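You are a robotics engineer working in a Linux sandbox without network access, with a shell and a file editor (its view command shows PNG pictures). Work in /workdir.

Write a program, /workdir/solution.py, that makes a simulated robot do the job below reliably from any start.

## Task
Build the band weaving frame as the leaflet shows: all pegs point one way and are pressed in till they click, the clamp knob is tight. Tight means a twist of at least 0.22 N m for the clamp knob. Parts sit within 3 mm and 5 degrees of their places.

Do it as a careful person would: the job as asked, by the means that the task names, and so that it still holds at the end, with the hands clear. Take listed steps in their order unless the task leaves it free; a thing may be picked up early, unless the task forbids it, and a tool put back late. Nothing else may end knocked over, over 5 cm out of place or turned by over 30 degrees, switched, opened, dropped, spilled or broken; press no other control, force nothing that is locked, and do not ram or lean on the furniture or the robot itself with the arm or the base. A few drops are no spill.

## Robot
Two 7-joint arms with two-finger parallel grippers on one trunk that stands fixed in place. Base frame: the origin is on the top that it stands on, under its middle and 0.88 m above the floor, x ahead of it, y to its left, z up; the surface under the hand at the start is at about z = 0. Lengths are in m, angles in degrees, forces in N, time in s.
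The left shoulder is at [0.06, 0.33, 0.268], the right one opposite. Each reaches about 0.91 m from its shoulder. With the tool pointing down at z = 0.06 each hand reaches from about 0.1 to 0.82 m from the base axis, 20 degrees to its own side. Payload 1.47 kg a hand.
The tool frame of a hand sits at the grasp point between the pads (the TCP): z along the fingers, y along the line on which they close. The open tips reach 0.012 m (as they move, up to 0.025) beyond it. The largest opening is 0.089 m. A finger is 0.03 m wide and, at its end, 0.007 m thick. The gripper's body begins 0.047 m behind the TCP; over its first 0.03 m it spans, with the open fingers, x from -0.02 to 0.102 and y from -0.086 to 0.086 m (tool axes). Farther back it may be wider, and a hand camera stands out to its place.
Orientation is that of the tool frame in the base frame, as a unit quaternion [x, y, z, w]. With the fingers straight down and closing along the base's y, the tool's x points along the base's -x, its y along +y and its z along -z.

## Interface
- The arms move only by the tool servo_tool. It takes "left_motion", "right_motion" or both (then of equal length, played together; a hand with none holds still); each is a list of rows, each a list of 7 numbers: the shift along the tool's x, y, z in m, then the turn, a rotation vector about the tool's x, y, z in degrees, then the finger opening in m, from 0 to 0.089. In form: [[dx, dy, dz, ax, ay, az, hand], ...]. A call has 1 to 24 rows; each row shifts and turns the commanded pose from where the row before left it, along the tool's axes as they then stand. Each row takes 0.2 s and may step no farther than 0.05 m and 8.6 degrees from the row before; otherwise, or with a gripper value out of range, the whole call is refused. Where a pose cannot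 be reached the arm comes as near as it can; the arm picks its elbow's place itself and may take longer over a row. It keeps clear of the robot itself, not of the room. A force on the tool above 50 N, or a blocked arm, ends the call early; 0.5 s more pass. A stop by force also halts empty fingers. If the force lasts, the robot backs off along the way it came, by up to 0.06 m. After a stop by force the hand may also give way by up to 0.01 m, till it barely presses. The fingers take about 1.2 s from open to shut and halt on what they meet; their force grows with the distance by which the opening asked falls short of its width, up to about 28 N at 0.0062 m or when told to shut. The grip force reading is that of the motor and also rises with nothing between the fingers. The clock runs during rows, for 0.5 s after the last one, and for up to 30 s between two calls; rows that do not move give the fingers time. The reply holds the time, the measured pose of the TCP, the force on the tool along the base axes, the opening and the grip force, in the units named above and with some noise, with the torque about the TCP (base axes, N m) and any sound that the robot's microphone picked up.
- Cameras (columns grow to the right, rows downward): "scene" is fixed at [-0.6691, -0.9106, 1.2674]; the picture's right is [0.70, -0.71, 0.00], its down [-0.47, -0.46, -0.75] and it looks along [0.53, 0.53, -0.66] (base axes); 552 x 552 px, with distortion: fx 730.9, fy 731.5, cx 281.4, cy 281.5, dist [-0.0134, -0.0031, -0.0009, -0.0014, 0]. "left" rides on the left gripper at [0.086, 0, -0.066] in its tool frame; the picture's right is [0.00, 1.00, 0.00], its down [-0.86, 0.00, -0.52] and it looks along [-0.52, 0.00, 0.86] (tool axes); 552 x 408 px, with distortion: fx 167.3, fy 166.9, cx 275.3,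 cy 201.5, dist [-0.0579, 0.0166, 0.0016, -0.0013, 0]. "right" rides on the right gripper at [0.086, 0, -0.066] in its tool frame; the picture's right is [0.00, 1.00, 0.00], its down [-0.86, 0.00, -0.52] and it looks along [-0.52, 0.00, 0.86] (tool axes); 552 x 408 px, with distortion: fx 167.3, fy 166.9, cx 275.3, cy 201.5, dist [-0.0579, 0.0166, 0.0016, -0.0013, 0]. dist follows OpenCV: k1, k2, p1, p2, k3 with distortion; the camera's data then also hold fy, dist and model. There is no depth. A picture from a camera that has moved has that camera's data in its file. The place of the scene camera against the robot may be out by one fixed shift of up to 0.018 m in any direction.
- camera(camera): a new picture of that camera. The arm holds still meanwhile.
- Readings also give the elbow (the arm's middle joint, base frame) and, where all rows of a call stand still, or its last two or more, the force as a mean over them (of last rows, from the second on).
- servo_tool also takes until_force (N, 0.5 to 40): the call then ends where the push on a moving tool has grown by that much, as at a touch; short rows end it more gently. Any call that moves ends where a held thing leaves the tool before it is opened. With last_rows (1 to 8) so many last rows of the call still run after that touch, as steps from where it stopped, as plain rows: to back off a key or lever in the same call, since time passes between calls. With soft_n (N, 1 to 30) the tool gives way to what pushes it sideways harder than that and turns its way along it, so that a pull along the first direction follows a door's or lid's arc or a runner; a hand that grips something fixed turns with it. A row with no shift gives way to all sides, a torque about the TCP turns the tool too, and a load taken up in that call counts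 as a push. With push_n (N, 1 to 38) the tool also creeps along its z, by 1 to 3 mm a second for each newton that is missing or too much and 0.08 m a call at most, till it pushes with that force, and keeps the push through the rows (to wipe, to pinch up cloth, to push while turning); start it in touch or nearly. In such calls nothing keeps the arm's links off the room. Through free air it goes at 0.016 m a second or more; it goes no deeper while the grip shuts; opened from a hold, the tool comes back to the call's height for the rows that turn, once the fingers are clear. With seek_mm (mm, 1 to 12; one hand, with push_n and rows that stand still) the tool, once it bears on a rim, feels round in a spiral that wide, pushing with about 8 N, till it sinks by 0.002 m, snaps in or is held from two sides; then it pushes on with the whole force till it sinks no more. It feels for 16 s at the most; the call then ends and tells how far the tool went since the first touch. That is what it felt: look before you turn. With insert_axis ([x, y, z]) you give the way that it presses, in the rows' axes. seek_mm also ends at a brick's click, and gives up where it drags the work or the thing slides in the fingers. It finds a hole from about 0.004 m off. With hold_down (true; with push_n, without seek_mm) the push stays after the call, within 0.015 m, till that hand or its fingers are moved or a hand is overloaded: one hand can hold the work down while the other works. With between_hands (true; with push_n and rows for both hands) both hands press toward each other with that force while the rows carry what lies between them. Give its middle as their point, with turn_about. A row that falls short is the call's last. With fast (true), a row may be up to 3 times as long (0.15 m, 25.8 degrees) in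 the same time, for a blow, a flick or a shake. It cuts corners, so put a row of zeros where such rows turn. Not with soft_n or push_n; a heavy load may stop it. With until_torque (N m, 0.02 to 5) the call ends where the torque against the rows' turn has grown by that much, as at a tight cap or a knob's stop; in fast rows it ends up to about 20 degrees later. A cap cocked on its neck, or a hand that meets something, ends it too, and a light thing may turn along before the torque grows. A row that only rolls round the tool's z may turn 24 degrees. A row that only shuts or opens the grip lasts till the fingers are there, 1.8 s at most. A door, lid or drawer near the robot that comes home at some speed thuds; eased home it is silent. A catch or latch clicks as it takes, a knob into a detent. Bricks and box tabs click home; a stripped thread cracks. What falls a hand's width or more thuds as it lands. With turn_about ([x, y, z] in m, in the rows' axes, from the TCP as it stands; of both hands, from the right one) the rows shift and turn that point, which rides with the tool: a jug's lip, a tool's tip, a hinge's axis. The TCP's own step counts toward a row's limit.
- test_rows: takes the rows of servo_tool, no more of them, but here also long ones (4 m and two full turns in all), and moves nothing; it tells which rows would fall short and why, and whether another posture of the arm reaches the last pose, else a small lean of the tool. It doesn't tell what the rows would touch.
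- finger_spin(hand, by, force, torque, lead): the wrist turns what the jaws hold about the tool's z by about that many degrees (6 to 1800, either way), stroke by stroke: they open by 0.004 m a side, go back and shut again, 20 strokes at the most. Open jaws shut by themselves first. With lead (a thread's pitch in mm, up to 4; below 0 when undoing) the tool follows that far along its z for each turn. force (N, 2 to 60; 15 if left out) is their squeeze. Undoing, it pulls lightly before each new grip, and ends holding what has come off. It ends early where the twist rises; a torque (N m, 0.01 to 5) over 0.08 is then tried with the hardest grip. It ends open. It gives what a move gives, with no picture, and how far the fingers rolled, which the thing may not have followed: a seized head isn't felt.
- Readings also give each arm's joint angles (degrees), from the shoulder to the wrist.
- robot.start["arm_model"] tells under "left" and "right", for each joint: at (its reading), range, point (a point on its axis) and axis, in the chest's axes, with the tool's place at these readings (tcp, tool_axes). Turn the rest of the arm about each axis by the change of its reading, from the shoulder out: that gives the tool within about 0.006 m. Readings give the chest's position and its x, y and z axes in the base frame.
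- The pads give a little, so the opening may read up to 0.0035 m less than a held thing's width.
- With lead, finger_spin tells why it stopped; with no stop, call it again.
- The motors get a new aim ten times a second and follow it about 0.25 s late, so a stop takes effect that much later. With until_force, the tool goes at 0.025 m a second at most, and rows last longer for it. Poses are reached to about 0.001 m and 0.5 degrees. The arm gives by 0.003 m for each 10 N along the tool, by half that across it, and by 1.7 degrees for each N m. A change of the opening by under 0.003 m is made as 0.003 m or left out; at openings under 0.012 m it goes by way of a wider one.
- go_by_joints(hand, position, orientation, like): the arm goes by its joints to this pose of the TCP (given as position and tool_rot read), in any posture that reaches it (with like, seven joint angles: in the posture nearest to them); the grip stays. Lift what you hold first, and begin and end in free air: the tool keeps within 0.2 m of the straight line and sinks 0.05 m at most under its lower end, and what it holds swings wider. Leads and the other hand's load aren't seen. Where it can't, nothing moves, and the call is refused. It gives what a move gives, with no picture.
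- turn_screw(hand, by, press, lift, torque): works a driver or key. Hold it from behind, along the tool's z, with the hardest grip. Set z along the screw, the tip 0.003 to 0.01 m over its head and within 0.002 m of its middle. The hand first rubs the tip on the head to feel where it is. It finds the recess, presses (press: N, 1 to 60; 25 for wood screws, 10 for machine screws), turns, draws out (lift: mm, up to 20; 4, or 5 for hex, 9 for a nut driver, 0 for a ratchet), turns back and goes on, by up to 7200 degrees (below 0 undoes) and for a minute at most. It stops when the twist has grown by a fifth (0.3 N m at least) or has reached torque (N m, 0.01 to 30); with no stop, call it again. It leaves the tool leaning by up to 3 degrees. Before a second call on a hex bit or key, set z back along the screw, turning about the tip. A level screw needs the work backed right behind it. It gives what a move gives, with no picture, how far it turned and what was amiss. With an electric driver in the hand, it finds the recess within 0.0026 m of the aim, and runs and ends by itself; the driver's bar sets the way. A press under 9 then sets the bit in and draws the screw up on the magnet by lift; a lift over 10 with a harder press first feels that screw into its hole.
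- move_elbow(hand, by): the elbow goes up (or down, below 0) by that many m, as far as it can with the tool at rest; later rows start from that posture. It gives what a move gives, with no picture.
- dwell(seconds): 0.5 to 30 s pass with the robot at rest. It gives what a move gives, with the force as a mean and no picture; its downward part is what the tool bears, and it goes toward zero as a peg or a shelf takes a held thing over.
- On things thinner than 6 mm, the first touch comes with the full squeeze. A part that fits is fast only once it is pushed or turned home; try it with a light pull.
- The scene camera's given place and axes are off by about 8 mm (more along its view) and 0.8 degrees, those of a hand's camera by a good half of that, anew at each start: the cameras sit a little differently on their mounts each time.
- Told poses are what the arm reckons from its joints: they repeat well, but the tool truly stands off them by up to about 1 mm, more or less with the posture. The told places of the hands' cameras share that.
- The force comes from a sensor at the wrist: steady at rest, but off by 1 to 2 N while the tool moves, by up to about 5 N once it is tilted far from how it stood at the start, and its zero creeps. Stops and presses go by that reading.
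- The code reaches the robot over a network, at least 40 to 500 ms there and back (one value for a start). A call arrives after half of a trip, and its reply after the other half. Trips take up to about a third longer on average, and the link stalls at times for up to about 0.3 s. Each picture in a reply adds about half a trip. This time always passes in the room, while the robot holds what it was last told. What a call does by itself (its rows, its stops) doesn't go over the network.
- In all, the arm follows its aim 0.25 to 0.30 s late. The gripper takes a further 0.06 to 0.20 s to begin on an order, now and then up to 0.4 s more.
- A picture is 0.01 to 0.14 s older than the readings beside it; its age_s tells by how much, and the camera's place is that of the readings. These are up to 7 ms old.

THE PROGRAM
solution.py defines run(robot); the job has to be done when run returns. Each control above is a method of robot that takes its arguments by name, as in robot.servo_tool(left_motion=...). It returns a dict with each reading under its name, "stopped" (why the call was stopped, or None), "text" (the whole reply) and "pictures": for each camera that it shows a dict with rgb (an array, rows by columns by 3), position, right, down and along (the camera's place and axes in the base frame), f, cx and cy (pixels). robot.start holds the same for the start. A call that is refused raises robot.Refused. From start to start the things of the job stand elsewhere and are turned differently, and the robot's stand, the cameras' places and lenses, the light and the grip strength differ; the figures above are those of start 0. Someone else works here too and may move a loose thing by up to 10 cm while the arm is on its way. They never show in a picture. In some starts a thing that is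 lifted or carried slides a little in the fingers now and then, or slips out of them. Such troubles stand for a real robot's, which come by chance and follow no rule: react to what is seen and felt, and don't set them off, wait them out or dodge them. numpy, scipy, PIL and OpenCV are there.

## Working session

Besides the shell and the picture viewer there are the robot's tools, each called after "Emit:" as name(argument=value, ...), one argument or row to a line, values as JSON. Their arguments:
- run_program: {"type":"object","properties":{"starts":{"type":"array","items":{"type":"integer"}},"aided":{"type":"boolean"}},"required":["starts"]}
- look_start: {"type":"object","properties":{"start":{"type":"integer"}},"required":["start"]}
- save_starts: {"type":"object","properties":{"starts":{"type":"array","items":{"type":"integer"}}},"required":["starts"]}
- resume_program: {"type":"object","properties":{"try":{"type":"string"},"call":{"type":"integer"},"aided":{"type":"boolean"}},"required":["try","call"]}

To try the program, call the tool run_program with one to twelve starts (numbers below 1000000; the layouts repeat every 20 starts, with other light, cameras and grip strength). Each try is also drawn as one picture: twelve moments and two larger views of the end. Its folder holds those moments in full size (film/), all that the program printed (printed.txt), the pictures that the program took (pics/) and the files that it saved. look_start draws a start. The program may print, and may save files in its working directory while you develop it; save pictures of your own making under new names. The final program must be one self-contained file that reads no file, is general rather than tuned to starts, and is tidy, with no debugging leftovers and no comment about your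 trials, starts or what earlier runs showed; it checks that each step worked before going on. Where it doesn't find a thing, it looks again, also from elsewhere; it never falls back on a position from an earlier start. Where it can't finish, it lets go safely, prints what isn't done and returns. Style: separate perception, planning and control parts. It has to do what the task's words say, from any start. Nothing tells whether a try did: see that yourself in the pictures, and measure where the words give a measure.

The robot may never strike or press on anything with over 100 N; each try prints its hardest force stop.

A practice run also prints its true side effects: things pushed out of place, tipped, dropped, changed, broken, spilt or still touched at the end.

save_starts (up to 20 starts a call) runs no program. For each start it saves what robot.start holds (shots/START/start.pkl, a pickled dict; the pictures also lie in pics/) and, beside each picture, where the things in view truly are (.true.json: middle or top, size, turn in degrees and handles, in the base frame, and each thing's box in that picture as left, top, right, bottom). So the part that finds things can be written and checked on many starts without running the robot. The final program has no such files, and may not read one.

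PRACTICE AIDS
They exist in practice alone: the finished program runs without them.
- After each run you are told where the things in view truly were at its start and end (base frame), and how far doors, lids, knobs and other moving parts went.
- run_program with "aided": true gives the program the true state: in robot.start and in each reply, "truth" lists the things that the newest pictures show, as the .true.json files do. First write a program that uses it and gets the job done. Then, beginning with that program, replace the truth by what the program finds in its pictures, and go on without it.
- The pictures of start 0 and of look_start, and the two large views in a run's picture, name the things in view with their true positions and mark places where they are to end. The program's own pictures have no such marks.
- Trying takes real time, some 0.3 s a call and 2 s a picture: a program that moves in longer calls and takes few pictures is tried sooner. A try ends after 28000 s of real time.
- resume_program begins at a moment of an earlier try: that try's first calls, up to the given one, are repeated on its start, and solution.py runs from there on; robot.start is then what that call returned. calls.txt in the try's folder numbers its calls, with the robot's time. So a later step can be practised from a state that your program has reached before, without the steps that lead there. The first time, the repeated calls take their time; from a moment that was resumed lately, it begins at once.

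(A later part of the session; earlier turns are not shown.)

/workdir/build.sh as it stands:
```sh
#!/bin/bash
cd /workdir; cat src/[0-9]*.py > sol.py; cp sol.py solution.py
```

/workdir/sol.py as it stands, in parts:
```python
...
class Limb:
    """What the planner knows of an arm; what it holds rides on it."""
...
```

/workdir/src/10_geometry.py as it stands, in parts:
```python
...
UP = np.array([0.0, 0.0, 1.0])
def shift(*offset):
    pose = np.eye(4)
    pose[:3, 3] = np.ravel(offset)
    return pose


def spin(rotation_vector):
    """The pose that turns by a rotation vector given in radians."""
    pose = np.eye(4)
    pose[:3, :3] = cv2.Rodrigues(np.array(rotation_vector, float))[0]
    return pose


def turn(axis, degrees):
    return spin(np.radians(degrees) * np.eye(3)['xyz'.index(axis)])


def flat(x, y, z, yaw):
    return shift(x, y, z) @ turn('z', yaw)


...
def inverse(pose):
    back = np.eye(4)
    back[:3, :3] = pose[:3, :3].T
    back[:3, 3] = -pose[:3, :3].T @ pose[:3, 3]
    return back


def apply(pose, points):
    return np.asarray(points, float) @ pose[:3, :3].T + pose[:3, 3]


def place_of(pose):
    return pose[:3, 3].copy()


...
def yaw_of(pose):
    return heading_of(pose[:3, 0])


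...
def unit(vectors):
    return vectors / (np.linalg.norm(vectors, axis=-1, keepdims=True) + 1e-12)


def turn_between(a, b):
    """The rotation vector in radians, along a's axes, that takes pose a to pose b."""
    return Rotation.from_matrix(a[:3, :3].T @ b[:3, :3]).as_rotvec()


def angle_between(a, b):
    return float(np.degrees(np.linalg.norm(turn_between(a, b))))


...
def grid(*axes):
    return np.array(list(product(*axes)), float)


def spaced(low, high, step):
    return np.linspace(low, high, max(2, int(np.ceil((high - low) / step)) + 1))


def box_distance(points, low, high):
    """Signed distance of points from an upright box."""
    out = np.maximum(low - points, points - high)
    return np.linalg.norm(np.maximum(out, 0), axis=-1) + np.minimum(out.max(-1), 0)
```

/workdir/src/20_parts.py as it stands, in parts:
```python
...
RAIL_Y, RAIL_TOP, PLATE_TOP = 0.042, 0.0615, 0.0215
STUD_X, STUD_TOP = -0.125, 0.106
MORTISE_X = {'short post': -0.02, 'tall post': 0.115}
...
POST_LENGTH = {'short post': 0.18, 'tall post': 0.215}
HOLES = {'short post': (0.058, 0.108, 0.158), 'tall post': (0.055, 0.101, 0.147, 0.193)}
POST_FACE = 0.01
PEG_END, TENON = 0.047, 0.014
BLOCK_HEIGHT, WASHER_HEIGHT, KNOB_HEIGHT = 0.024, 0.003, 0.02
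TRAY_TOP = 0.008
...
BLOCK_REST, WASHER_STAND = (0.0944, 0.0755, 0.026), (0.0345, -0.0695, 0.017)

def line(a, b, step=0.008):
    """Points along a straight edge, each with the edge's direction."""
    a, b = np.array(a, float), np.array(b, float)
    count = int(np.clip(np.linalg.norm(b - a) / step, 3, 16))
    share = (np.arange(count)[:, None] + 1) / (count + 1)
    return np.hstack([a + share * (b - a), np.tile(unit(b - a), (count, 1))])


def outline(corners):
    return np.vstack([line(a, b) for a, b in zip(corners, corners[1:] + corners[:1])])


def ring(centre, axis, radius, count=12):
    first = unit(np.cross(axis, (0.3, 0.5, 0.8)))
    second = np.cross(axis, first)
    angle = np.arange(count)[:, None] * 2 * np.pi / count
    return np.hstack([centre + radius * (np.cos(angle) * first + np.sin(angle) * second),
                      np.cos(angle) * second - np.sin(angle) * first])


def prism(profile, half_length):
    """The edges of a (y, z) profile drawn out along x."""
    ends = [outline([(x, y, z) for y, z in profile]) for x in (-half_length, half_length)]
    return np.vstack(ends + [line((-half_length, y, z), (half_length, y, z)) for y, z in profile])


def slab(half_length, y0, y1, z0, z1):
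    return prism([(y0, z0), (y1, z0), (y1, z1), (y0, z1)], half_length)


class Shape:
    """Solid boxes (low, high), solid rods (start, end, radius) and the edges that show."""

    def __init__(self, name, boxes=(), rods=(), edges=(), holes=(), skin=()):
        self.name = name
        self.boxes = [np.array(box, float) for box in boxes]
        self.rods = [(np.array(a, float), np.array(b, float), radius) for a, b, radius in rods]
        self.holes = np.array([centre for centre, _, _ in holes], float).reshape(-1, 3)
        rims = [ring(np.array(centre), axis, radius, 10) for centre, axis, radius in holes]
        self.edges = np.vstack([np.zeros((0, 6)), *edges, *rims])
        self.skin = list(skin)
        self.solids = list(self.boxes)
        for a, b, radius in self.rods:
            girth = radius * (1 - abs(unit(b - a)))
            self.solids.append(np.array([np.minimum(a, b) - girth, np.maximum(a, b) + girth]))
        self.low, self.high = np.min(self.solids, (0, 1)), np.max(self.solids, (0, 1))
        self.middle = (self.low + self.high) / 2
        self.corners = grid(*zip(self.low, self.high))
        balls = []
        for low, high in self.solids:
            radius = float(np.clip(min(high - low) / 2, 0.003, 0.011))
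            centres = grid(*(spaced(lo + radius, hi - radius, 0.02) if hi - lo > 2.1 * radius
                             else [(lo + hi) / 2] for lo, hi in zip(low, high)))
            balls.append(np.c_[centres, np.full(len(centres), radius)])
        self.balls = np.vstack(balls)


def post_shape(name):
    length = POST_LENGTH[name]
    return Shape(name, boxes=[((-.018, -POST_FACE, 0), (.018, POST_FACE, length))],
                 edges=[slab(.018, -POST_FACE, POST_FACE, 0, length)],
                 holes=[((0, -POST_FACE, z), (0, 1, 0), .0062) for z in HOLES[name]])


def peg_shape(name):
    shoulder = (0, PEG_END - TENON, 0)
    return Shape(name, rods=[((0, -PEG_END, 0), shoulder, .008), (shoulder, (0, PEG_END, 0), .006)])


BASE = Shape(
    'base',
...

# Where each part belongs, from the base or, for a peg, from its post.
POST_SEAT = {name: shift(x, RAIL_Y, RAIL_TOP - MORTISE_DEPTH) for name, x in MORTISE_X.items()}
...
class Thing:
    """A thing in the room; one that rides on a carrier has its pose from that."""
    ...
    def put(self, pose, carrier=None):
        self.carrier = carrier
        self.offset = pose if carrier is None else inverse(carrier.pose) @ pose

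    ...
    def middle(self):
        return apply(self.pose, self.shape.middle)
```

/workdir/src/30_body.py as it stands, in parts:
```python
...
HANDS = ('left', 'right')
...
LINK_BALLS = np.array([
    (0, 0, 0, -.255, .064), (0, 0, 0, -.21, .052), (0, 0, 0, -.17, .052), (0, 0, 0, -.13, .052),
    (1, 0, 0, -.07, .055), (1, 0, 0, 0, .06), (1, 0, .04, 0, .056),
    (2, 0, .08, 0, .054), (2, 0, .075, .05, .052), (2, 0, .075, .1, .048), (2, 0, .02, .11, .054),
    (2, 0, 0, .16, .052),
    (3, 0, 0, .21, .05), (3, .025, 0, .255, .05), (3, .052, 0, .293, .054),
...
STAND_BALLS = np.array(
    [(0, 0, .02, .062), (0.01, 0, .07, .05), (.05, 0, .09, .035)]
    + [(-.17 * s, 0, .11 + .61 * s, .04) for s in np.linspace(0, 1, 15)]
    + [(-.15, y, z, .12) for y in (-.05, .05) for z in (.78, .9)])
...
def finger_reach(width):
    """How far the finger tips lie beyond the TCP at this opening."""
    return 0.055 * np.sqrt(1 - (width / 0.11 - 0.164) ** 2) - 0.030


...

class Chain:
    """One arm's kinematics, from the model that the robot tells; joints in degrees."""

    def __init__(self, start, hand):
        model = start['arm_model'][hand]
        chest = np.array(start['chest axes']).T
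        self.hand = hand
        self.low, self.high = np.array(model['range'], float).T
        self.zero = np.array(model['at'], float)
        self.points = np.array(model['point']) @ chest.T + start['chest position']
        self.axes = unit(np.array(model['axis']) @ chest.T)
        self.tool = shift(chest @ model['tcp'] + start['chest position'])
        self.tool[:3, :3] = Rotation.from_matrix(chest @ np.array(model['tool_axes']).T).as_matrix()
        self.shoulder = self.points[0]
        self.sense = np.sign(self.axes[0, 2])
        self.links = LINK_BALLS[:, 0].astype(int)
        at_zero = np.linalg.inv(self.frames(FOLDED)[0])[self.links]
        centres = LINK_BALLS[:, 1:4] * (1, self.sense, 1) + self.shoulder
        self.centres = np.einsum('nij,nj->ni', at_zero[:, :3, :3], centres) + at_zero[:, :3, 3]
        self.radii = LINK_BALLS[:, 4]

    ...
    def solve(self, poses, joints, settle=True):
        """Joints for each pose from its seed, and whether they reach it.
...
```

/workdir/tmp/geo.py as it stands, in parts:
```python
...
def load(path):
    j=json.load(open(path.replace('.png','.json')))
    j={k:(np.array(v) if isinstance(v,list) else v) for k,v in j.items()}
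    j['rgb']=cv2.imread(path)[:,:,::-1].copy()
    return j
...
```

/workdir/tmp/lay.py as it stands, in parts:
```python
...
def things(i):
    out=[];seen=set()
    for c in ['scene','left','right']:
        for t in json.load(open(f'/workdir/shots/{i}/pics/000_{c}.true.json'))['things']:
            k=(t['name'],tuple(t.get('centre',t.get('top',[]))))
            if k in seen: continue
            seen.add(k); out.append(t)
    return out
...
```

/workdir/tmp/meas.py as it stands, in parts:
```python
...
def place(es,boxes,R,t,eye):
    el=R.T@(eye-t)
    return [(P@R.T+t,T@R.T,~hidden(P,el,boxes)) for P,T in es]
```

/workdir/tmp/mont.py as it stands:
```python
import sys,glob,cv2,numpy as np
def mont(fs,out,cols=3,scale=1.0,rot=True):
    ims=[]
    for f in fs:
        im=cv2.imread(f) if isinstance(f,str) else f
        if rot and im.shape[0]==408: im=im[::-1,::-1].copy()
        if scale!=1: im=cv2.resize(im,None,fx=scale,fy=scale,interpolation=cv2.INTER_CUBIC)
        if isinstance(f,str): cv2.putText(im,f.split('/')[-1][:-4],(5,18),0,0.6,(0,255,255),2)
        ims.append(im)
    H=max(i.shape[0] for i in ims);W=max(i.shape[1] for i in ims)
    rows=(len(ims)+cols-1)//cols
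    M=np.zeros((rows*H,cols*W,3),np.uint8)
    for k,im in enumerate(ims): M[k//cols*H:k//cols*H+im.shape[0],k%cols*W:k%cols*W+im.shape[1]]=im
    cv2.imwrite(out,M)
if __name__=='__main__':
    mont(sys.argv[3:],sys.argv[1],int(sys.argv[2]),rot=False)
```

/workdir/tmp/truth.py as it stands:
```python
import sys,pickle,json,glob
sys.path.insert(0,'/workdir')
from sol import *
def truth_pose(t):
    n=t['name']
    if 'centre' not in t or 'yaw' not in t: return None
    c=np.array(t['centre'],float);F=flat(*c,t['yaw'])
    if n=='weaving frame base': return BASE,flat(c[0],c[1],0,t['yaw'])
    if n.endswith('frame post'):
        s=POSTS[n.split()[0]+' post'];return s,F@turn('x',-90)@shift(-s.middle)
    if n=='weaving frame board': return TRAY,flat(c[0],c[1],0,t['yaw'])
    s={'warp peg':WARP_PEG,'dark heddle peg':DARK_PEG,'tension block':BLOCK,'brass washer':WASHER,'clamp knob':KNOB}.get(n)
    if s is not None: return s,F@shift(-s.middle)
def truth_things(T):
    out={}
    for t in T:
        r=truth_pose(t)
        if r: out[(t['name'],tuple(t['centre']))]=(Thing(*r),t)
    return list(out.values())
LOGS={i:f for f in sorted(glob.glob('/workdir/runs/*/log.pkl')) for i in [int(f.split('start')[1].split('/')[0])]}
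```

```bash
cd /workdir && python3 - <<'E'
s=open('src/20_parts.py').read()
a=s.index('class Shape:');b=s.index('# Where each part belongs')
new='''class Shape:
    """A part's solid boxes (low, high) and rods (start, end, radius), and how it looks.

    The skin lists colours, each with points inside the part that show it; the rests are
    the turns in which the part can lie.
    """

    def __init__(self, name, skin, boxes=(), rods=(), edges=(), holes=(), rests=(np.eye(4),)):
        self.name, self.skin, self.rests = name, skin, rests
        self.boxes = [np.array(box, float) for box in boxes]
        self.rods = [(np.array(a, float), np.array(b, float), radius) for a, b, radius in rods]
        rims = [ring(np.array(centre), axis, radius, 10) for centre, axis, radius in holes]
        rims += [ring(end, unit(b - a), radius) for a, b, radius in self.rods for end in (a, b)]
        self.edges = np.vstack([*edges, *rims])
        self.solids = list(self.boxes)
        for a, b, radius in self.rods:
            girth = radius * (1 - abs(unit(b - a)))
            self.solids.append(np.array([np.minimum(a, b) - girth, np.maximum(a, b) + girth]))
        self.low, self.high = np.min(self.solids, (0, 1)), np.max(self.solids, (0, 1))
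        self.middle = (self.low + self.high) / 2
        self.corners = np.vstack([grid(*solid.T) for solid in self.solids])
        balls = []
        for low, high in self.solids:
            radius = float(np.clip(min(high - low) / 2, 0.003, 0.011))
            centres = grid(*(spaced(lo + radius, hi - radius, 0.02) if hi - lo > 2.1 * radius
                             else [(lo + hi) / 2] for lo, hi in zip(low, high)))
            balls.append(np.c_[centres, np.full(len(centres), radius)])
        self.balls = np.vstack(balls)

    def lying(self, rest, x, y, yaw, floor=0.0):
        """The pose in that rest with the middle over (x, y) and the lowest point on the floor."""
        pose = flat(x, y, 0, yaw) @ rest @ shift(-self.middle)
        return shift(0, 0, floor - apply(pose, self.corners)[:, 2].min()) @ pose

    def edges_from(self, eye):
        """The sharp edges, and the rods' sides as they show to an eye."""
        sides = []
        for a, b, radius in self.rods:
            axis = unit(b - a)
            toward = eye - a - axis * ((eye - a) @ axis)
            near = radius / max(np.linalg.norm(toward), 1e-9)
            if near < 0.9 and np.linalg.norm(b - a) > 0.005:
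                for side in (-1, 1):
                    out = near * unit(toward) + side * np.sqrt(1 - near ** 2) * np.cross(axis, unit(toward))
                    sides.append(line(a + radius * out, b + radius * out))
        return np.vstack([self.edges, *sides])

    def hides(self, points, eye, margin):
        """Which points the part, grown by the margin, hides from an eye."""
        rays = eye - points
        hidden = np.zeros(len(points), bool)
        for index, (low, high) in enumerate(self.solids):
            enter, leave = box_passage(points, rays, low - margin, high + margin)
            if index >= len(self.boxes):
                a, b, radius = self.rods[index - len(self.boxes)]
                across = 1 - abs(unit(b - a))
                first, last = ball_passage((points - a) * across, rays * across, radius + margin)
                enter, leave = np.maximum(enter, first), np.minimum(leave, last)
            hidden |= np.maximum(enter, 0) < np.minimum(leave, 1)
        return hidden


def post_shape(name):
    length = POST_LENGTH[name]
    return Shape(name, [('pale wood', grid((-.012, .012), [0], spaced(.006, length - .006, .02)))],
                 boxes=[((-.018, -POST_FACE, 0), (.018, POST_FACE, length))],
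                 edges=[slab(.018, -POST_FACE, POST_FACE, 0, length)],
                 holes=[((0, -POST_FACE, z), (0, 1, 0), .0062) for z in HOLES[name]],
                 rests=[turn('x', -90) @ turn('z', roll) for roll in (0, 90, 180, 270)])


def peg_shape(name, colour):
    shoulder = (0, PEG_END - TENON, 0)
    return Shape(name, [(colour, grid((-.003, .003), spaced(-.043, .043, .013), [0]))],
                 rods=[((0, -PEG_END, 0), shoulder, .008), (shoulder, (0, PEG_END, 0), .006)])


BASE = Shape(
    'base',
    [('red wood', np.vstack([grid(spaced(-.15, .15, .05), (-.055, -.02), [.012]),
                             grid((-.15, -.09, -.06, .02, .07, .15), (.032, .052), [.052])]))],
    boxes=[((-.16, -.065, 0), (.16, .065, PLATE_TOP)), ((-.16, .023, 0), (.16, .061, RAIL_TOP))],
    rods=[((STUD_X, RAIL_Y, RAIL_TOP), (STUD_X, RAIL_Y, STUD_TOP), .004)],
    edges=[prism([(-.065, 0), (.065, 0), (.065, PLATE_TOP), (.061, PLATE_TOP), (.061, RAIL_TOP),
                  (.023, RAIL_TOP), (.023, PLATE_TOP), (-.065, PLATE_TOP)], .16)]
    + [outline([(x + dx * .0184, RAIL_Y + dy * .0103, RAIL_TOP) for dx, dy in SQUARE])
       for x in MORTISE_X.values()])
POSTS = {name: post_shape(name) for name in POST_LENGTH}
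WARP_PEG, DARK_PEG = peg_shape('warp peg', 'pale wood'), peg_shape('dark peg', 'dark wood')
BLOCK = Shape(
    'tension block',
    [('dark wood', grid((-.012, 0, .012), (-.02, -.01, .01, .02), [.012])),
     ('pale wood', grid((-.003, .003), spaced(-.085, -.04, .015), [.012]))],
    boxes=[((-.018, -.0265, 0), (.018, .0265, BLOCK_HEIGHT)),
           ((-.018, -.0265, -.014), (.018, -.02, 0)), ((-.018, .02, -.014), (.018, .0265, 0))],
    rods=[((0, -.0895, .012), (0, -.0265, .012), .008)],
    edges=[prism([(-.0265, -.014), (-.02, -.014), (-.02, 0), (.02, 0), (.02, -.014), (.0265, -.014),
                  (.0265, BLOCK_HEIGHT), (-.0265, BLOCK_HEIGHT)], .018)],
    holes=[((0, 0, z), UP, .0045) for z in (0, BLOCK_HEIGHT)],
    rests=[turn('y', roll) for roll in (0, 90, 180, 270)])
WASHER = Shape('washer', [('brass', ring(UP * .002, UP, .0085)[:, :3])],
               rods=[((0, 0, 0), (0, 0, WASHER_HEIGHT), .0128)])
KNOB = Shape('clamp knob', [('black', ring(UP * .014, UP, .0115)[:, :3])],
             rods=[((0, 0, .007), (0, 0, KNOB_HEIGHT), .0165), ((0, 0, 0), (0, 0, .007), .01)],
             holes=[((0, 0, z), UP, .004) for z in (0, KNOB_HEIGHT)],
             rests=[np.eye(4), turn('x', 180)])
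TRAY = Shape(
    'tray',
    [('grey', np.vstack([grid(spaced(-.1, .13, .046), (-.103, 0), [.006]),
                         grid((-.134, -.093, -.047, .055, .132), (-.08, -.04, .04, .1), [.006])]))],
    boxes=[((-.139, -.11, 0), (.139, .11, TRAY_TOP)),
           (np.add(BLOCK_REST, (-.022, -.012, -.018)), np.add(BLOCK_REST, (.022, .012, 0))),
           (np.add(WASHER_STAND, (-.007, -.007, -.009)), np.add(WASHER_STAND, (.007, .007, 0)))]
    + [((x - .013, y + dy - .003, TRAY_TOP), (x + .013, y + dy + .003, .023))
       for x, y, _ in CRADLES for dy in (-.026, .02)],
    edges=[outline([(x * .139, y * .11, TRAY_TOP) for x, y in SQUARE])])

# The leaflet's card leans back; its z runs up the card.
LEAFLET = Shape('leaflet', [('paper', grid((-.203, -.075, .065, .203), [0], (.007, .09, .17, .25, .3)))],
                boxes=[((-.21, 0, 0), (.21, .001, .306))], rests=[turn('x', -30)],
                edges=[outline([(-.21, 0, 0), (.21, 0, 0), (.21, 0, .306), (-.21, 0, .306)])])

'''
s=s[:a]+new+s[b:]
s=s.replace("\n\ndef line(a, b","SQUARE = ((-1, -1), (1, -1), (1, 1), (-1, 1))\n\n\ndef line(a, b",1).replace("0.017)\nSQUARE","0.017)\nSQUARE")
s+='''
    def rides_on(self, other):
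        """Whether it is the other, or moves with it."""
        return self is other or isinstance(self.carrier, Thing) and self.carrier.rides_on(other)
'''
open('src/20_parts.py','w').write(s)
open('src/10_geometry.py','a').write('''

def box_passage(points, rays, low, high):
    """Where each ray enters and leaves an upright box, in lengths of the ray."""
    rays = np.where(abs(rays) < 1e-9, 1e-9, rays)
    a, b = (low - points) / rays, (high - points) / rays
    return np.minimum(a, b).max(-1), np.maximum(a, b).min(-1)


def ball_passage(points, rays, radius):
    """The same for a ball about the origin; a ray that misses enters and leaves at once."""
    square = (rays * rays).sum(-1) + 1e-15
    nearest = -(points * rays).sum(-1) / square
    half = np.sqrt(np.maximum(nearest ** 2 - ((points * points).sum(-1) - radius ** 2) / square, 0))
    return nearest - half, nearest + half
''')
s=open('src/30_body.py').read()
s=s.replace("class Chain:",'''def gripper_boxes(width):
    """Boxes in the tool's frame that cover the gripper as its camera sees it."""
    tip, pad = finger_reach(width), width / 2
    one = np.array([((-.016, pad - .0005, tip - .025), (.016, pad + .011, tip + .001)),
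                    ((-.016, pad - .0005, tip - .062), (.016, pad + .02, tip - .025)),
                    ((-.017, pad + .003, -.08), (.017, .06 + .36 * width, tip - .04))])
    return [((-.03, -.058, -.15), (.031, .058, -.046)), *one, *np.sort(one * (1, -1, 1), 1)]


class Chain:''')
open('src/30_body.py','w').write(s)
E
cat > src/40_perception.py <<'E'


# ======================================================================================
# Perception: parts are proposed by their colours and placed by their edges
# ======================================================================================

# Redness, blueness and lightness against the table's colour, in logs: mean and spread.
COLOURS = {
    'table': ((.02, 0, -.05), (.085, .035, .4)),
    'red wood': ((.81, -.27, -.45), (.07, .08, .3)),
    'pale wood': ((.53, -.245, .05), (.045, .05, .25)),
    'dark wood': ((.57, -.09, -.75), (.06, .05, .22)),
    'brass': ((.58, -.48, -.4), (.09, .13, .35)),
    'black': ((.39, .04, -.95), (.04, .035, .35)),
    'grey': ((.34, .03, -.2), (.04, .03, .13)),
    'paper': ((.41, -.01, .15), (.04, .04, .2))}
EDGE_STEP = 0.07
TALLEST = 0.29

# How far a thing may be from where it is thought to be: m along and degrees about x, y, z.
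ON_ITS_FLOOR = (.01, .01, .0005, .1, .1, 8)
ANYHOW = (.01, .01, .008, 8, 8, 8)
IN_THE_FINGERS = (.004, .0004, .004, .4, 5, .4)
MOUNT_PLAY = (.005, .005, .005, .6, .6, .6)


@dataclass(eq=False)
class Mount:
    """How a camera truly sits, against its told place."""
    offset: np.ndarray


class View:
    """A hand camera's picture, and how far it sees before the robot is in the way."""

    def __init__(self, picture, mount, limb, limbs):
        self.mount = mount
        self.told = shift(picture['position'])
        self.told[:3, :3] = Rotation.from_matrix(
            np.array([picture['right'], picture['down'], picture['along']]).T).as_matrix()
        self.focal = np.array([picture['f'], picture['fy']])
        self.centre = np.array([picture['cx'], picture['cy']])
        self.distortion = np.array(picture['dist'], float)
        rgb = np.asarray(picture['rgb'], np.float32)
        self.size = np.array(rgb.shape[1::-1])
        self.light = np.log(rgb + 25)
        self.depth = self.robot_depth(limb, limbs)
        self.colours = self.classify(rgb)

    @property
    def pose(self):
        return self.told @ self.mount.offset

    @property
    def eye(self):
        return place_of(self.pose)

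    def robot_depth(self, limb, limbs):
        pixels = grid(np.arange(0, self.size[1], 2), np.arange(0, self.size[0], 2))[:, ::-1]
        plane = cv2.undistortPoints(((pixels - self.centre) / self.focal)[:, None], np.eye(3), self.distortion)
        rays = unit(np.c_[plane[:, 0], np.ones(len(pixels))])
        depth = np.full(len(rays), 9.0)
        in_tool = inverse(limb.pose) @ self.pose
        for low, high in gripper_boxes(limb.width):
            enter, leave = box_passage(in_tool[:3, 3], rays @ in_tool[:3, :3].T, np.array(low), np.array(high))
            depth = np.where((0 < enter) & (enter < leave), np.minimum(depth, enter), depth)
        balls = np.vstack([STAND_BALLS] + [other.balls()[:len(LINK_BALLS) if other is limb else None]
                                           for other in limbs.values()])
        for centre, radius in zip(apply(inverse(self.pose), balls[:, :3]), balls[:, 3]):
            along = rays @ centre
            hit = (along > radius) & (centre @ centre - along ** 2 < radius ** 2)
            depth[hit] = np.minimum(depth[hit], along[hit] - radius / 2)
        depth = cv2.erode(depth.reshape((self.size[1] + 1) // 2, -1), np.ones((2, 2)))
        return cv2.resize(depth, tuple(self.size), interpolation=cv2.INTER_NEAREST).astype(np.float32)

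    def classify(self, rgb):
        """For each colour, how surely each pixel shows it."""
        red, green, blue = np.log(cv2.GaussianBlur(rgb, (0, 0), 0.7) + 12).transpose(2, 0, 1)
        traits = np.stack([red - green, blue - green, (red + green + blue) / 3], -1)
        table = (traits[..., 0] < -0.2) & (abs(traits[..., 1] + 0.05) < 0.2) & (self.depth > 1)
        traits -= np.median(traits[table], 0) if table.sum() > 300 else (-0.39, -0.08, 5.0)
        likely = {name: np.exp(-0.5 * (((traits - mean) / spread) ** 2).sum(-1))
                  for name, (mean, spread) in COLOURS.items()}
        total = sum(likely.values()) + 0.01
        return {name: (value / total).astype(np.float32) for name, value in likely.items()}

    def project(self, points):
        """Pixels of points in the room; those far outside the picture stay outside it."""
        local = apply(inverse(self.pose), points)
        x, y = (local[..., axis] / np.maximum(local[..., 2], 1e-4) for axis in (0, 1))
        square = np.minimum(x * x + y * y, 6.0)
        k1, k2, p1, p2, k3 = self.distortion
        scale = 1 + square * (k1 + square * (k2 + square * k3))
        bent = np.where(square < 6.0, 1.0, 0.0)
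        return np.stack([x * scale + bent * (2 * p1 * x * y + p2 * (square + 2 * x * x)),
                         y * scale + bent * (2 * p2 * x * y + p1 * (square + 2 * y * y))], -1) * self.focal + self.centre

    def read(self, image, pixels):
        """An image's values at pixels, zero outside it."""
        return ndimage.map_coordinates(image, [pixels[..., 1], pixels[..., 0]], order=1)

    def sees(self, points, things=(), own=None):
        """The points' pixels, and which of them neither the robot nor a thing hides."""
        pixels, eye = self.project(points), self.eye
        seen = self.read(self.depth, pixels) > np.linalg.norm(points - eye, axis=-1)
        for thing in things:
            if seen.any() and passes_near(thing, points[seen], eye):
                back = inverse(thing.pose)
                seen[seen] = ~thing.shape.hides(apply(back, points[seen]), apply(back, eye),
                                                -0.0004 if thing is own else -0.0008)
        return pixels, seen

    def find_edges(self, thing, things, reach):
        """For the thing's edge points that show: the points, the pixels of the steps in colour
        found within reach, the normals there and whether a step was found."""
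        edges = thing.shape.edges_from(apply(inverse(thing.pose), self.eye))
        points = apply(thing.pose, edges[:, :3])
        pixels, seen = self.sees(points, things, thing)
        seen &= (np.minimum(pixels, self.size - pixels) > reach + 3).all(1)
        edges, points, pixels = edges[seen], points[seen], pixels[seen]
        along = unit(self.project(apply(thing.pose, edges[:, :3] + 1e-4 * edges[:, 3:])) - pixels)
        normals = along[:, ::-1] * (1, -1)
        steps = np.arange(-reach - 1, reach + 1.01, 0.5)
        scan = pixels[:, None] + steps[:, None] * normals[:, None]
        profile = np.stack([sum(self.read(self.light[..., channel], scan + side * along[:, None])
                                for side in (-1, 0, 1)) / 3 for channel in range(3)], -1)
        slope = np.linalg.norm(profile[:, 2:] - profile[:, :-2], axis=-1)
        before, here, after = slope[:, :-2], slope[:, 1:-1], slope[:, 2:]
        clear = self.read(self.depth, scan[:, 2:-2]) > np.linalg.norm(points - self.eye, axis=1)[:, None]
        peaks = here * ((here >= before) & (here > after) & (here > EDGE_STEP) & clear)
        best = np.arange(len(pixels)), (np.sqrt(peaks) * np.exp(-0.5 * (steps[2:-2] / reach) ** 2)).argmax(1)
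        offset = steps[2:-2][best[1]] + 0.25 * (before - after)[best] / np.minimum(
            (before - 2 * here + after)[best], -1e-9)
        return edges[:, :3], pixels + offset[:, None] * normals, normals, peaks[best] > 0


def passes_near(thing, points, eye):
    enter, leave = ball_passage(points - thing.middle, eye - points,
                                np.linalg.norm(thing.shape.high - thing.shape.low) / 2)
    return (np.maximum(enter, 0) < np.minimum(leave, 1)).any()


def play_of(thing, spread):
    """A thing's freedom in a fit: about its middle, or about the hand that holds it."""
    return thing, thing.carrier.pose if isinstance(thing.carrier, Limb) else shift(thing.middle), spread


def fit(views, things, plays, reaches=(6, 4, 3, 2, 1.5)):
    """Moves the plays' things, and camera mounts among them, till their edges meet the pictures'."""
    spread = np.concatenate([np.r_[play[:3], np.radians(play[3:])] for _, _, play in plays])
    moved = np.zeros(len(spread))
    shown = [thing for thing in things if any(thing.rides_on(target) for target, _, _ in plays)]
    for reach in reaches:
        found = [(view, thing, *view.find_edges(thing, things, reach)) for view in views for thing in shown]
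        for _ in range(3):
            normal, pull = np.diag(spread ** -2.0), -moved / spread ** 2
            for view, thing, local, pixels, normals, good in found:
                points = apply(thing.pose, local[good])
                nudged = view.project(points + np.vstack([np.zeros(3), 1e-5 * np.eye(3)])[:, None])
                miss, *others = ((nudged - pixels[good]) * normals[good]).sum(-1)
                slope = (np.array(others) - miss).T / 1e-5
                jacobian = np.zeros((len(points), len(spread)))
                for k, (target, frame, _) in enumerate(plays):
                    if target is view.mount or thing.rides_on(target):
                        sign, frame = (-1, view.pose) if target is view.mount else (1, frame)
                        jacobian[:, 6 * k:6 * k + 6] = sign * np.hstack(
                            [slope @ frame[:3, :3], np.cross(points - frame[:3, 3], slope) @ frame[:3, :3]])
                weighted = jacobian.T / (1 + (miss / (reach / 4)) ** 2) / max(1.0, reach / 3) ** 2
                normal += weighted @ jacobian
                pull -= weighted @ miss
            step = np.linalg.solve(normal, pull)
            moved += step
            for (target, frame, _), part in zip(plays, step.reshape(-1, 6)):
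                change = shift(part[:3]) @ spin(part[3:])
                if isinstance(target, Mount):
                    target.offset = target.offset @ change
                else:
                    target.put(frame @ change @ inverse(frame) @ target.pose, target.carrier)


def agreement(thing, views, things):
    """From 0 to 1, how well the pictures bear a thing out; None where too little of it shows."""
    edges, colours = [], []
    others = [other for other in things if other is not thing]
    for view in views:
        edges.extend(view.find_edges(thing, others + [thing], 1.5)[3])
        for colour, points in thing.shape.skin:
            pixels, seen = view.sees(apply(thing.pose, points), others)
            colours.extend(view.read(view.colours[colour], pixels[seen]))
    if len(edges) < 8 or len(colours) < 3:
        return None
    return float(np.mean(edges) * min(1.0, 0.2 + np.mean(colours)))


def best_views(views, point, count):
    """Those views that show a point best: near, from above and not hidden by the robot."""
    around = point + grid((-.03, 0, .03), (-.03, 0, .03), [0])
    worth = [view.sees(around)[1].mean() ** 2 * unit(view.eye - point)[2] / np.linalg.norm(view.eye - point)
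             for view in views]
    return [views[k] for k in np.argsort(worth)[::-1][:count] if worth[k] > 0]


def proposals(shape, views, window, floors, count):
    """Poses within a window (x0, x1, y0, y1) at which the shape's colours fit the pictures."""
    cell = float(np.clip(max(shape.high - shape.low) / 40, 0.002, 0.006))
    border = int(np.linalg.norm(shape.high - shape.low) / 2 / cell) + 8
    xs, ys = (np.arange(low - border * cell, high + border * cell, cell) for low, high in np.reshape(window, (2, 2)))
    plane = np.stack(np.meshgrid(xs, ys, [0.0], indexing='ij'), -1)[:, :, 0]
    layers = {}

    def layer(colour, height):
        level = round(height / (2 * cell))
        if (colour, level) not in layers:
            points, total, weights = plane + UP * level * 2 * cell, 0, 1e-6
            for view in views:
                pixels, seen = view.sees(points)
                away = view.eye - points
                weight = seen * (away[..., 2] / (away ** 2).sum(-1)) ** 4
                total, weights = total + weight * view.read(view.colours[colour], pixels), weights + weight
            layers[colour, level] = (total / weights).astype(np.float32)
        return layers[colour, level]

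    round_part = shape in (WASHER, KNOB)
    peaks = []
    for rest, floor in product(shape.rests, floors):
        pose = shape.lying(rest, 0, 0, 0, floor)
        half = abs(apply(pose, shape.corners)).max(0) + 2.5 * cell
        halo = outline([(x * half[0], y * half[1], floor + 0.005) for x, y in SQUARE])[::2, :3]
        marks = [(colour, apply(pose, points), 1 / len(shape.skin)) for colour, points in shape.skin]
        marks.append((shape.skin[0][0], halo, -0.8))
        for yaw in np.arange(0, 1 if round_part else 360, 6):
            score = np.zeros((len(xs) - 2 * border, len(ys) - 2 * border), np.float32)
            for colour, points, weight in marks:
                for x, y, z in apply(turn('z', yaw), points):
                    i, j = border + round(x / cell), border + round(y / cell)
                    score += weight / len(points) * layer(colour, z)[i:i + score.shape[0], j:j + score.shape[1]]
            tops = np.argwhere((score == cv2.dilate(score, np.ones((9, 9)))) & (score > 0.25))
            peaks += [(score[i, j], xs[i + border], ys[j + border], yaw, rest, floor) for i, j in tops]
    poses = []
    for _, x, y, yaw, rest, floor in sorted(peaks, key=lambda peak: -peak[0])[:3000]:
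        pose = shape.lying(rest, x, y, yaw, floor)
        if all(np.linalg.norm(apply(pose, shape.middle) - apply(other, shape.middle)) > 8 * cell
               or angle_between(pose, other) > 30 for other in poses):
            poses.append(pose)
            if len(poses) == count:
                break
    return poses


def overlaps(thing, others):
    inner = apply(thing.pose, np.vstack([points for _, points in thing.shape.skin]))
    return any(np.mean(np.min([box_distance(apply(inverse(other.pose), inner), *solid)
                               for solid in other.shape.solids], 0) < 0) > 0.25 for other in others)


def best_fitting(shape, poses, views, things, spread, view_count=3):
    """Fits the shape from each pose; gives the one that agrees best, and how well."""
    best = (None, 0.0)
    for pose in poses:
        thing = Thing(shape, pose)
        near = best_views(views, thing.middle, view_count)
        if near and not overlaps(thing, things):
            fit(near, things + [thing], [play_of(thing, spread)], (5, 4, 3, 2, 1.5))
            score = agreement(thing, near, things) or 0.0
            if score > best[1] and not overlaps(thing, things):
                best = (thing, score)
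    return best


class Clutter:
    """How high unknown things may reach over the table, from where the pictures show it bare."""
    CELL = 0.008
    ORIGIN = np.array([-0.1, -0.8, 0.0])
    SIZE = (100, 200, int(TALLEST / CELL) + 1)

    def __init__(self):
        self.heights = np.full(self.SIZE[:2], TALLEST)
        self.points = self.ORIGIN + self.CELL * np.moveaxis(np.indices(self.SIZE), 0, -1)
        self.distance = None

    def carve(self, views, things):
        """Lowers the heights to the lines of sight that end on the table or on a known thing."""
        for view in views:
            bare = (view.colours['table'] > 0.3).astype(np.uint8)
            bare = cv2.morphologyEx(bare, cv2.MORPH_CLOSE, np.ones((5, 5)))
            ends = np.where(cv2.erode(bare, np.ones((2, 2))) > 0, 9.0, 0.0).astype(np.float32)
            for thing in things:
                for solid in thing.shape.solids[:3]:
                    corners = apply(thing.pose, grid(*(solid + [[-0.004], [0.004]]).T))
                    if apply(inverse(view.pose), corners)[:, 2].min() > 0.02 and thing.shape is not LEAFLET:
                        cover = np.zeros_like(bare)
                        hull = cv2.convexHull(np.clip(view.project(corners), -3000, 3000).astype(np.int32))
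                        cv2.fillConvexPoly(cover, hull, 1)
                        ends[(cover > 0) & (ends == 0)] = -corners[:, 2].max()
            open_cells = self.points[..., 2] < self.heights[..., None]
            points = self.points[open_cells]
            pixels, seen = view.sees(points)
            end = ndimage.map_coordinates(ends, [pixels[:, 1], pixels[:, 0]], order=0)
            free = np.zeros(self.SIZE, bool)
            free[open_cells] = seen & ((end > 0) | ((end < 0) & (points[:, 2] >= -end)))
            self.heights = np.minimum(self.heights, np.where(free, self.points[..., 2], TALLEST).min(-1))
        for thing in things:
            self.clear(thing)

    def clear(self, thing):
        """What stands where a known thing stands is that thing."""
        corners = apply(thing.pose, thing.shape.corners)[:, :2]
        cover = np.zeros(self.SIZE[:2], np.uint8)
        cells = np.round((corners - self.ORIGIN[:2]) / self.CELL).astype(np.int32)
        cv2.fillConvexPoly(cover, cv2.convexHull(cells[:, ::-1].copy()), 1)
        self.heights[cv2.dilate(cover, np.ones((3, 3))) > 0] = 0
        self.distance = None

    def gap(self, points):
        """The distance of points from the clutter, below zero inside it."""
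        if self.distance is None:
            solid = np.pad(self.points[..., 2] < self.heights[..., None], ((0, 0), (0, 0), (0, 8)))
            self.distance = self.CELL * np.where(solid, 0.5 - ndimage.distance_transform_edt(solid),
                                                 ndimage.distance_transform_edt(~solid) - 0.5)
        cells = np.moveaxis((points - self.ORIGIN) / self.CELL, -1, 0)
        return ndimage.map_coordinates(self.distance, cells, order=1, mode='nearest')
E
./build.sh
cat > tmp/pt.py <<'E'
import sys,time; sys.path.insert(0,'/workdir/tmp')
from truth import *
from mont import mont
np.set_printoptions(precision=1,suppress=True,linewidth=200)
def load_views(i):
    log=pickle.load(open(LOGS[i],'rb'));st=pickle.load(open(f'/workdir/shots/{i%20}/start.pkl','rb'))
    ch={h:Chain(st,h) for h in HANDS};M={h:Mount(np.eye(4)) for h in HANDS};V=[]
    for l in log:
        limbs={h:Limb(ch[h],*l['limbs'][h]) for h in HANDS}
        v=View(l['pic'],M[l['hand']],limbs[l['hand']],limbs);v.tag=l['tag'];v.hand=l['hand'];v.rgb=l['pic']['rgb'];V.append(v)
    return V,M,truth_things([t for l in log for t in l['truth']])
def err(th,T):
    c=[t for t,_ in T if t.shape is th.shape]
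    if not c: return f'{th.middle.round(3).tolist()} yaw {yaw_of(th.pose):.1f}'
    t=min(c,key=lambda t:np.linalg.norm(t.middle-th.middle))
    return f'{(th.middle-t.middle)*1e3} {np.degrees(turn_between(t.pose,th.pose))}'
def draw(v,things,scale=1.5,mask=False):
    im=v.rgb[:,:,::-1].copy()
    if mask: im[v.depth<1]=im[v.depth<1]//2+np.array([0,0,100],np.uint8)
    im=cv2.resize(im,None,fx=scale,fy=scale,interpolation=cv2.INTER_CUBIC)
    for th in things:
        loc,px,n,ok=v.find_edges(th,things,1.5);uv=v.project(apply(th.pose,loc))
        for u,o in zip(uv,ok): cv2.circle(im,tuple(np.round(((u+.5)*scale-.5)*8).astype(int)),9,(255,0,0) if o else (0,0,255),-1,cv2.LINE_AA,3)
    return im[:int(340*scale)]
if __name__=='__main__':
  for i in map(int,sys.argv[1:]):
    t0=time.time();V,M,T=load_views(i);print('== start',i,'views',round(time.time()-t0,1))
    S=[v for v in V if v.tag in('survey','start')];W=(0.1,0.45,-0.6,0.65);things=[]
    t0=time.time();base,sc=best_fitting(BASE,proposals(BASE,S,W,[0],4),S,[],ON_ITS_FLOOR,1);things.append(base)
    print('base',round(sc,2),err(base,T),round(time.time()-t0,1))
    t0=time.time();C=[v for v in V if v.tag=='cal']
    fit(C,things,[play_of(base,(.01,.01,.001,.2,.2,3))]+[(m,None,MOUNT_PLAY) for m in M.values()],(12,9,7,5,4,3,2,1.5,1.5))
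    print('cal',[round(agreement(base,[v],things),2) for v in C],err(base,T),round(time.time()-t0,1))
    for m in M.values(): print('   ',m.offset[:3,3]*1e3,turn_between(np.eye(4),m.offset)*1e3)
    for shape,win,floors,spread,n in [(LEAFLET,(0.35,0.7,-0.4,0.4),[0],ON_ITS_FLOOR,3),(TRAY,W,[0],ON_ITS_FLOOR,4),(POSTS['tall post'],W,[0],ON_ITS_FLOOR,10),(POSTS['short post'],W,[0],ON_ITS_FLOOR,10),(BLOCK,W,[0,.01],ANYHOW,6),(KNOB,W,[0.004],ANYHOW,6),(WASHER,W,[0.012],ANYHOW,6),(DARK_PEG,W,[0.012],ANYHOW,6),(WARP_PEG,W,[0.012],ANYHOW,6)]:
        t0=time.time();P=proposals(shape,V,win,floors,n);t1=time.time();th,sc=best_fitting(shape,P,V,things,spread)
        print(shape.name,len(P),round(sc,2),err(th,T) if th else None,round(t1-t0,1),round(time.time()-t1,1))
        if th: things.append(th)
    mont([draw(V[k],things,mask=True) for k in (1,2,7,10,11,16)],'/workdir/tmp/a.png',2,rot=False)
E
python3 tmp/pt.py 17
```

```text
== start 17 views 4.9
base 0.47 [80.7 -2.8 -0.1] [ 0.   0.  -0.9] 0.3
cal [0.55, 0.54, 0.54, 0.58, 0.49, 0.5, 0.52, 0.52] [89.7  0.1 -0.7] [ 0.1 -0.3 -0.5] 0.3
    [ 1.9  6.1 -4. ] [-1.4  1.1  4.7]
    [ 3.   3.8 -7.1] [-7.6 10.6 -1.6]
leaflet 3 0.5 [0.448, 0.098, 0.133] yaw 89.5 1.1 0.1
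tray 4 0.65 [-0.3 -0.5  0.2] [ -0.    0.  179.8] 0.2 0.2
tall post 10 0.96 [1.2 0.7 0. ] [-0.   0.2 -0. ] 0.6 0.5
short post 10 0.95 [0.3 0.8 0. ] [0. 0. 0.] 0.5 0.2
tension block 6 0.95 [ 1.3 -0.1  0.7] [ 9.1 -1.5 -0.8] 4.1 0.4
clamp knob 6 0.9 [-0.1 -0.   1.4] [-8.8 -1.1 89.7] 1.4 0.3
washer 6 0.98 [0.1 0.4 1.4] [ 2.2 -2.6 86.7] 0.5 0.2
dark peg 6 0.98 [-0.  -0.3 -0.7] [ 0.8  0.7 -0.2] 0.5 0.3
warp peg 6 0.98 [ 0.5 -0.8 -0.5] [-0.7 -0.  -0.1] 0.4 0.3
```

View /workdir/tmp/a.png

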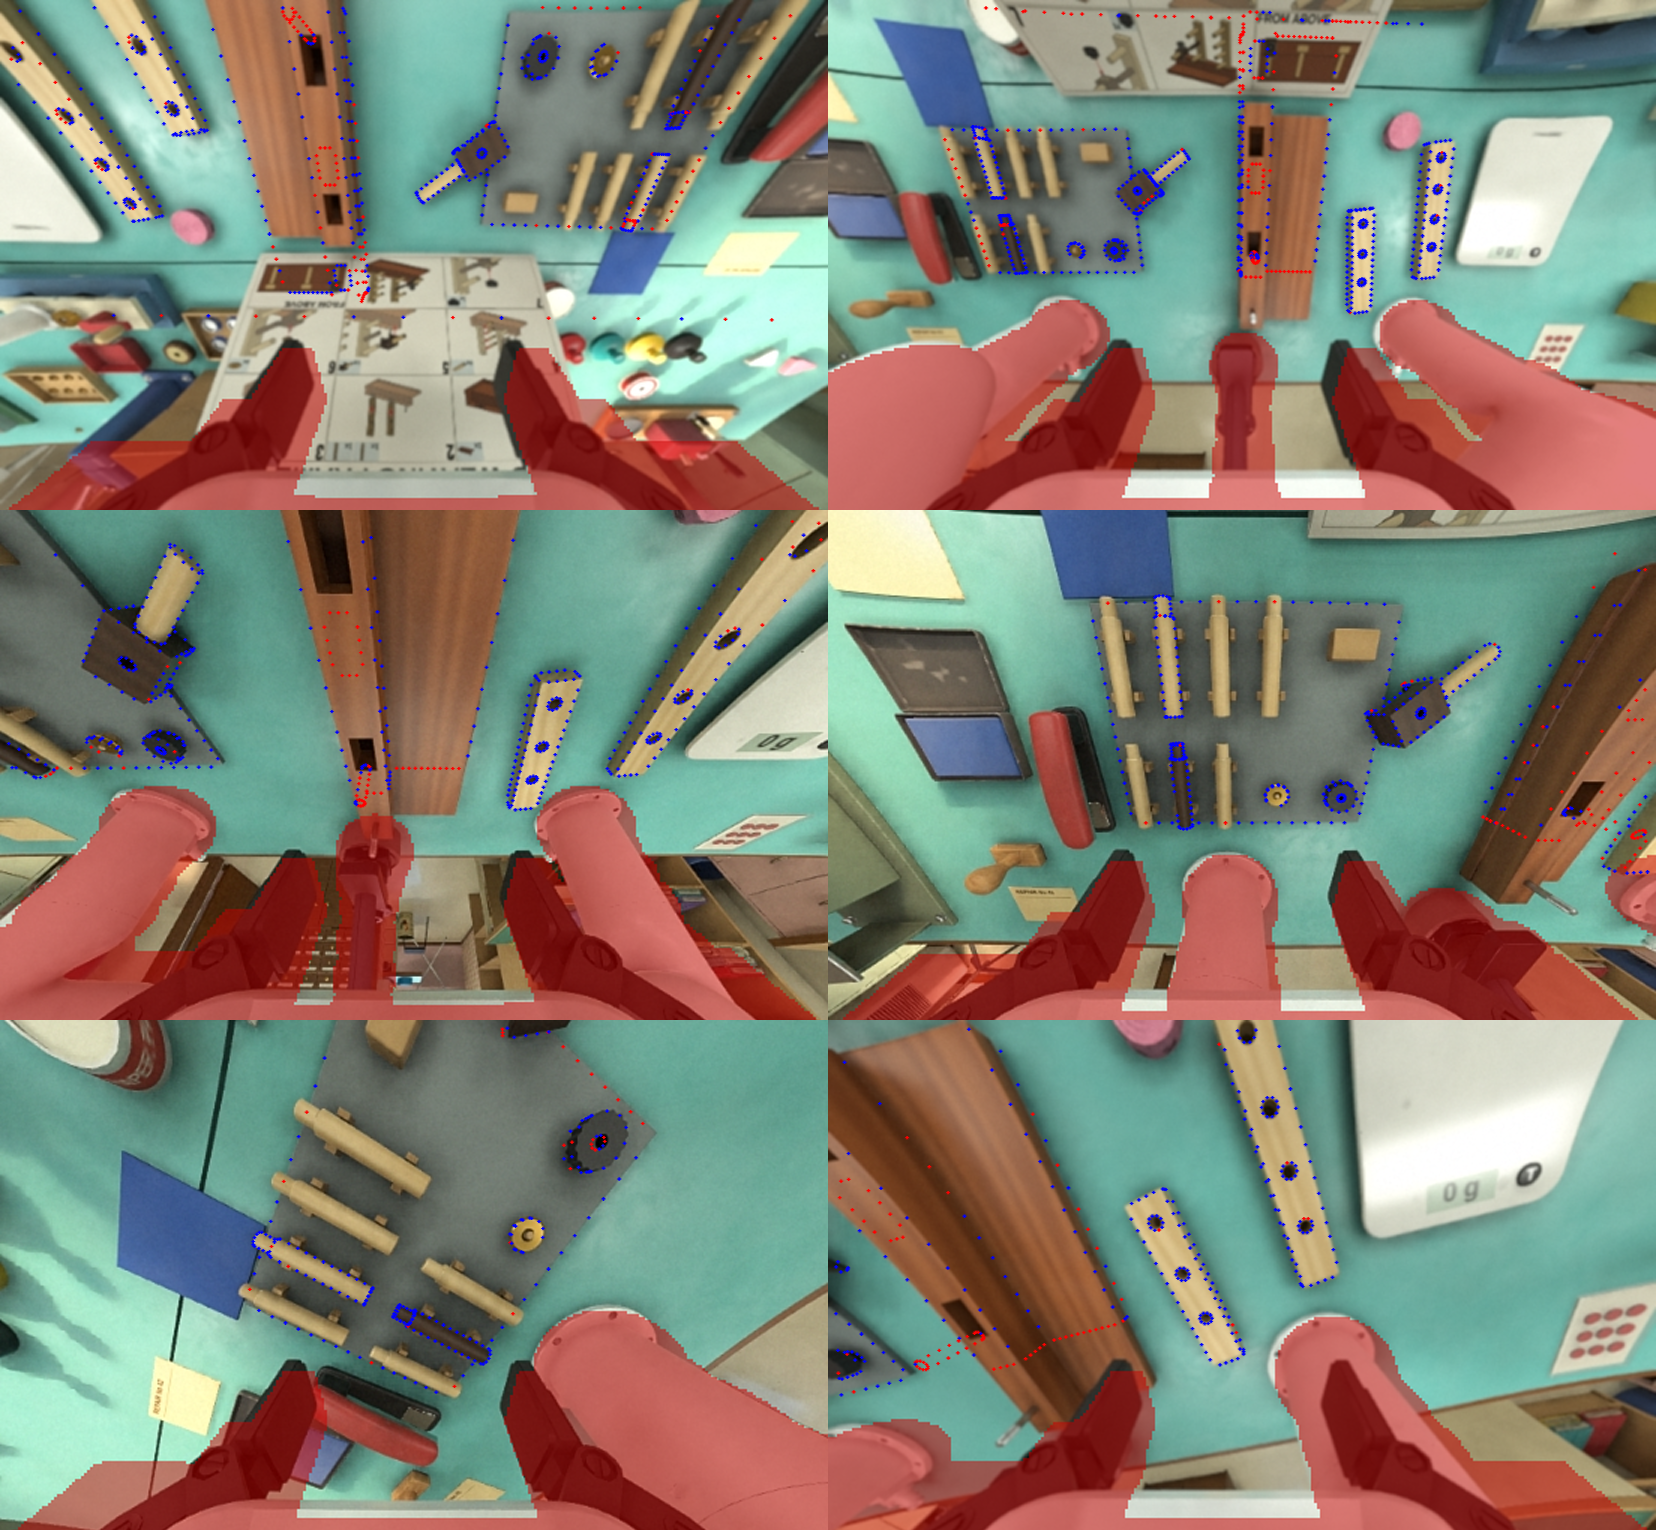

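```bash
cd /workdir && cat > tmp/cm.py <<'E'
from pt import *
PAL={'table':(150,160,0),'red wood':(0,0,255),'pale wood':(0,220,255),'dark wood':(0,70,130),'brass':(255,0,255),'black':(160,0,0),'grey':(128,128,128),'paper':(255,255,255)}
def cmap(v): return sum(v.colours[k][...,None]*np.array(c) for k,c in PAL.items()).astype(np.uint8)[:260]
if __name__=='__main__':
    ims=[]
    for i in (17,0,7,9):
        V,M,T=load_views(i);ims+=[cmap(V[k]) for k in (2,5,10)]
    mont(ims,'/workdir/tmp/a.png',3,rot=False)
E
cd tmp && python3 cm.py
```

```text
(no output)
```

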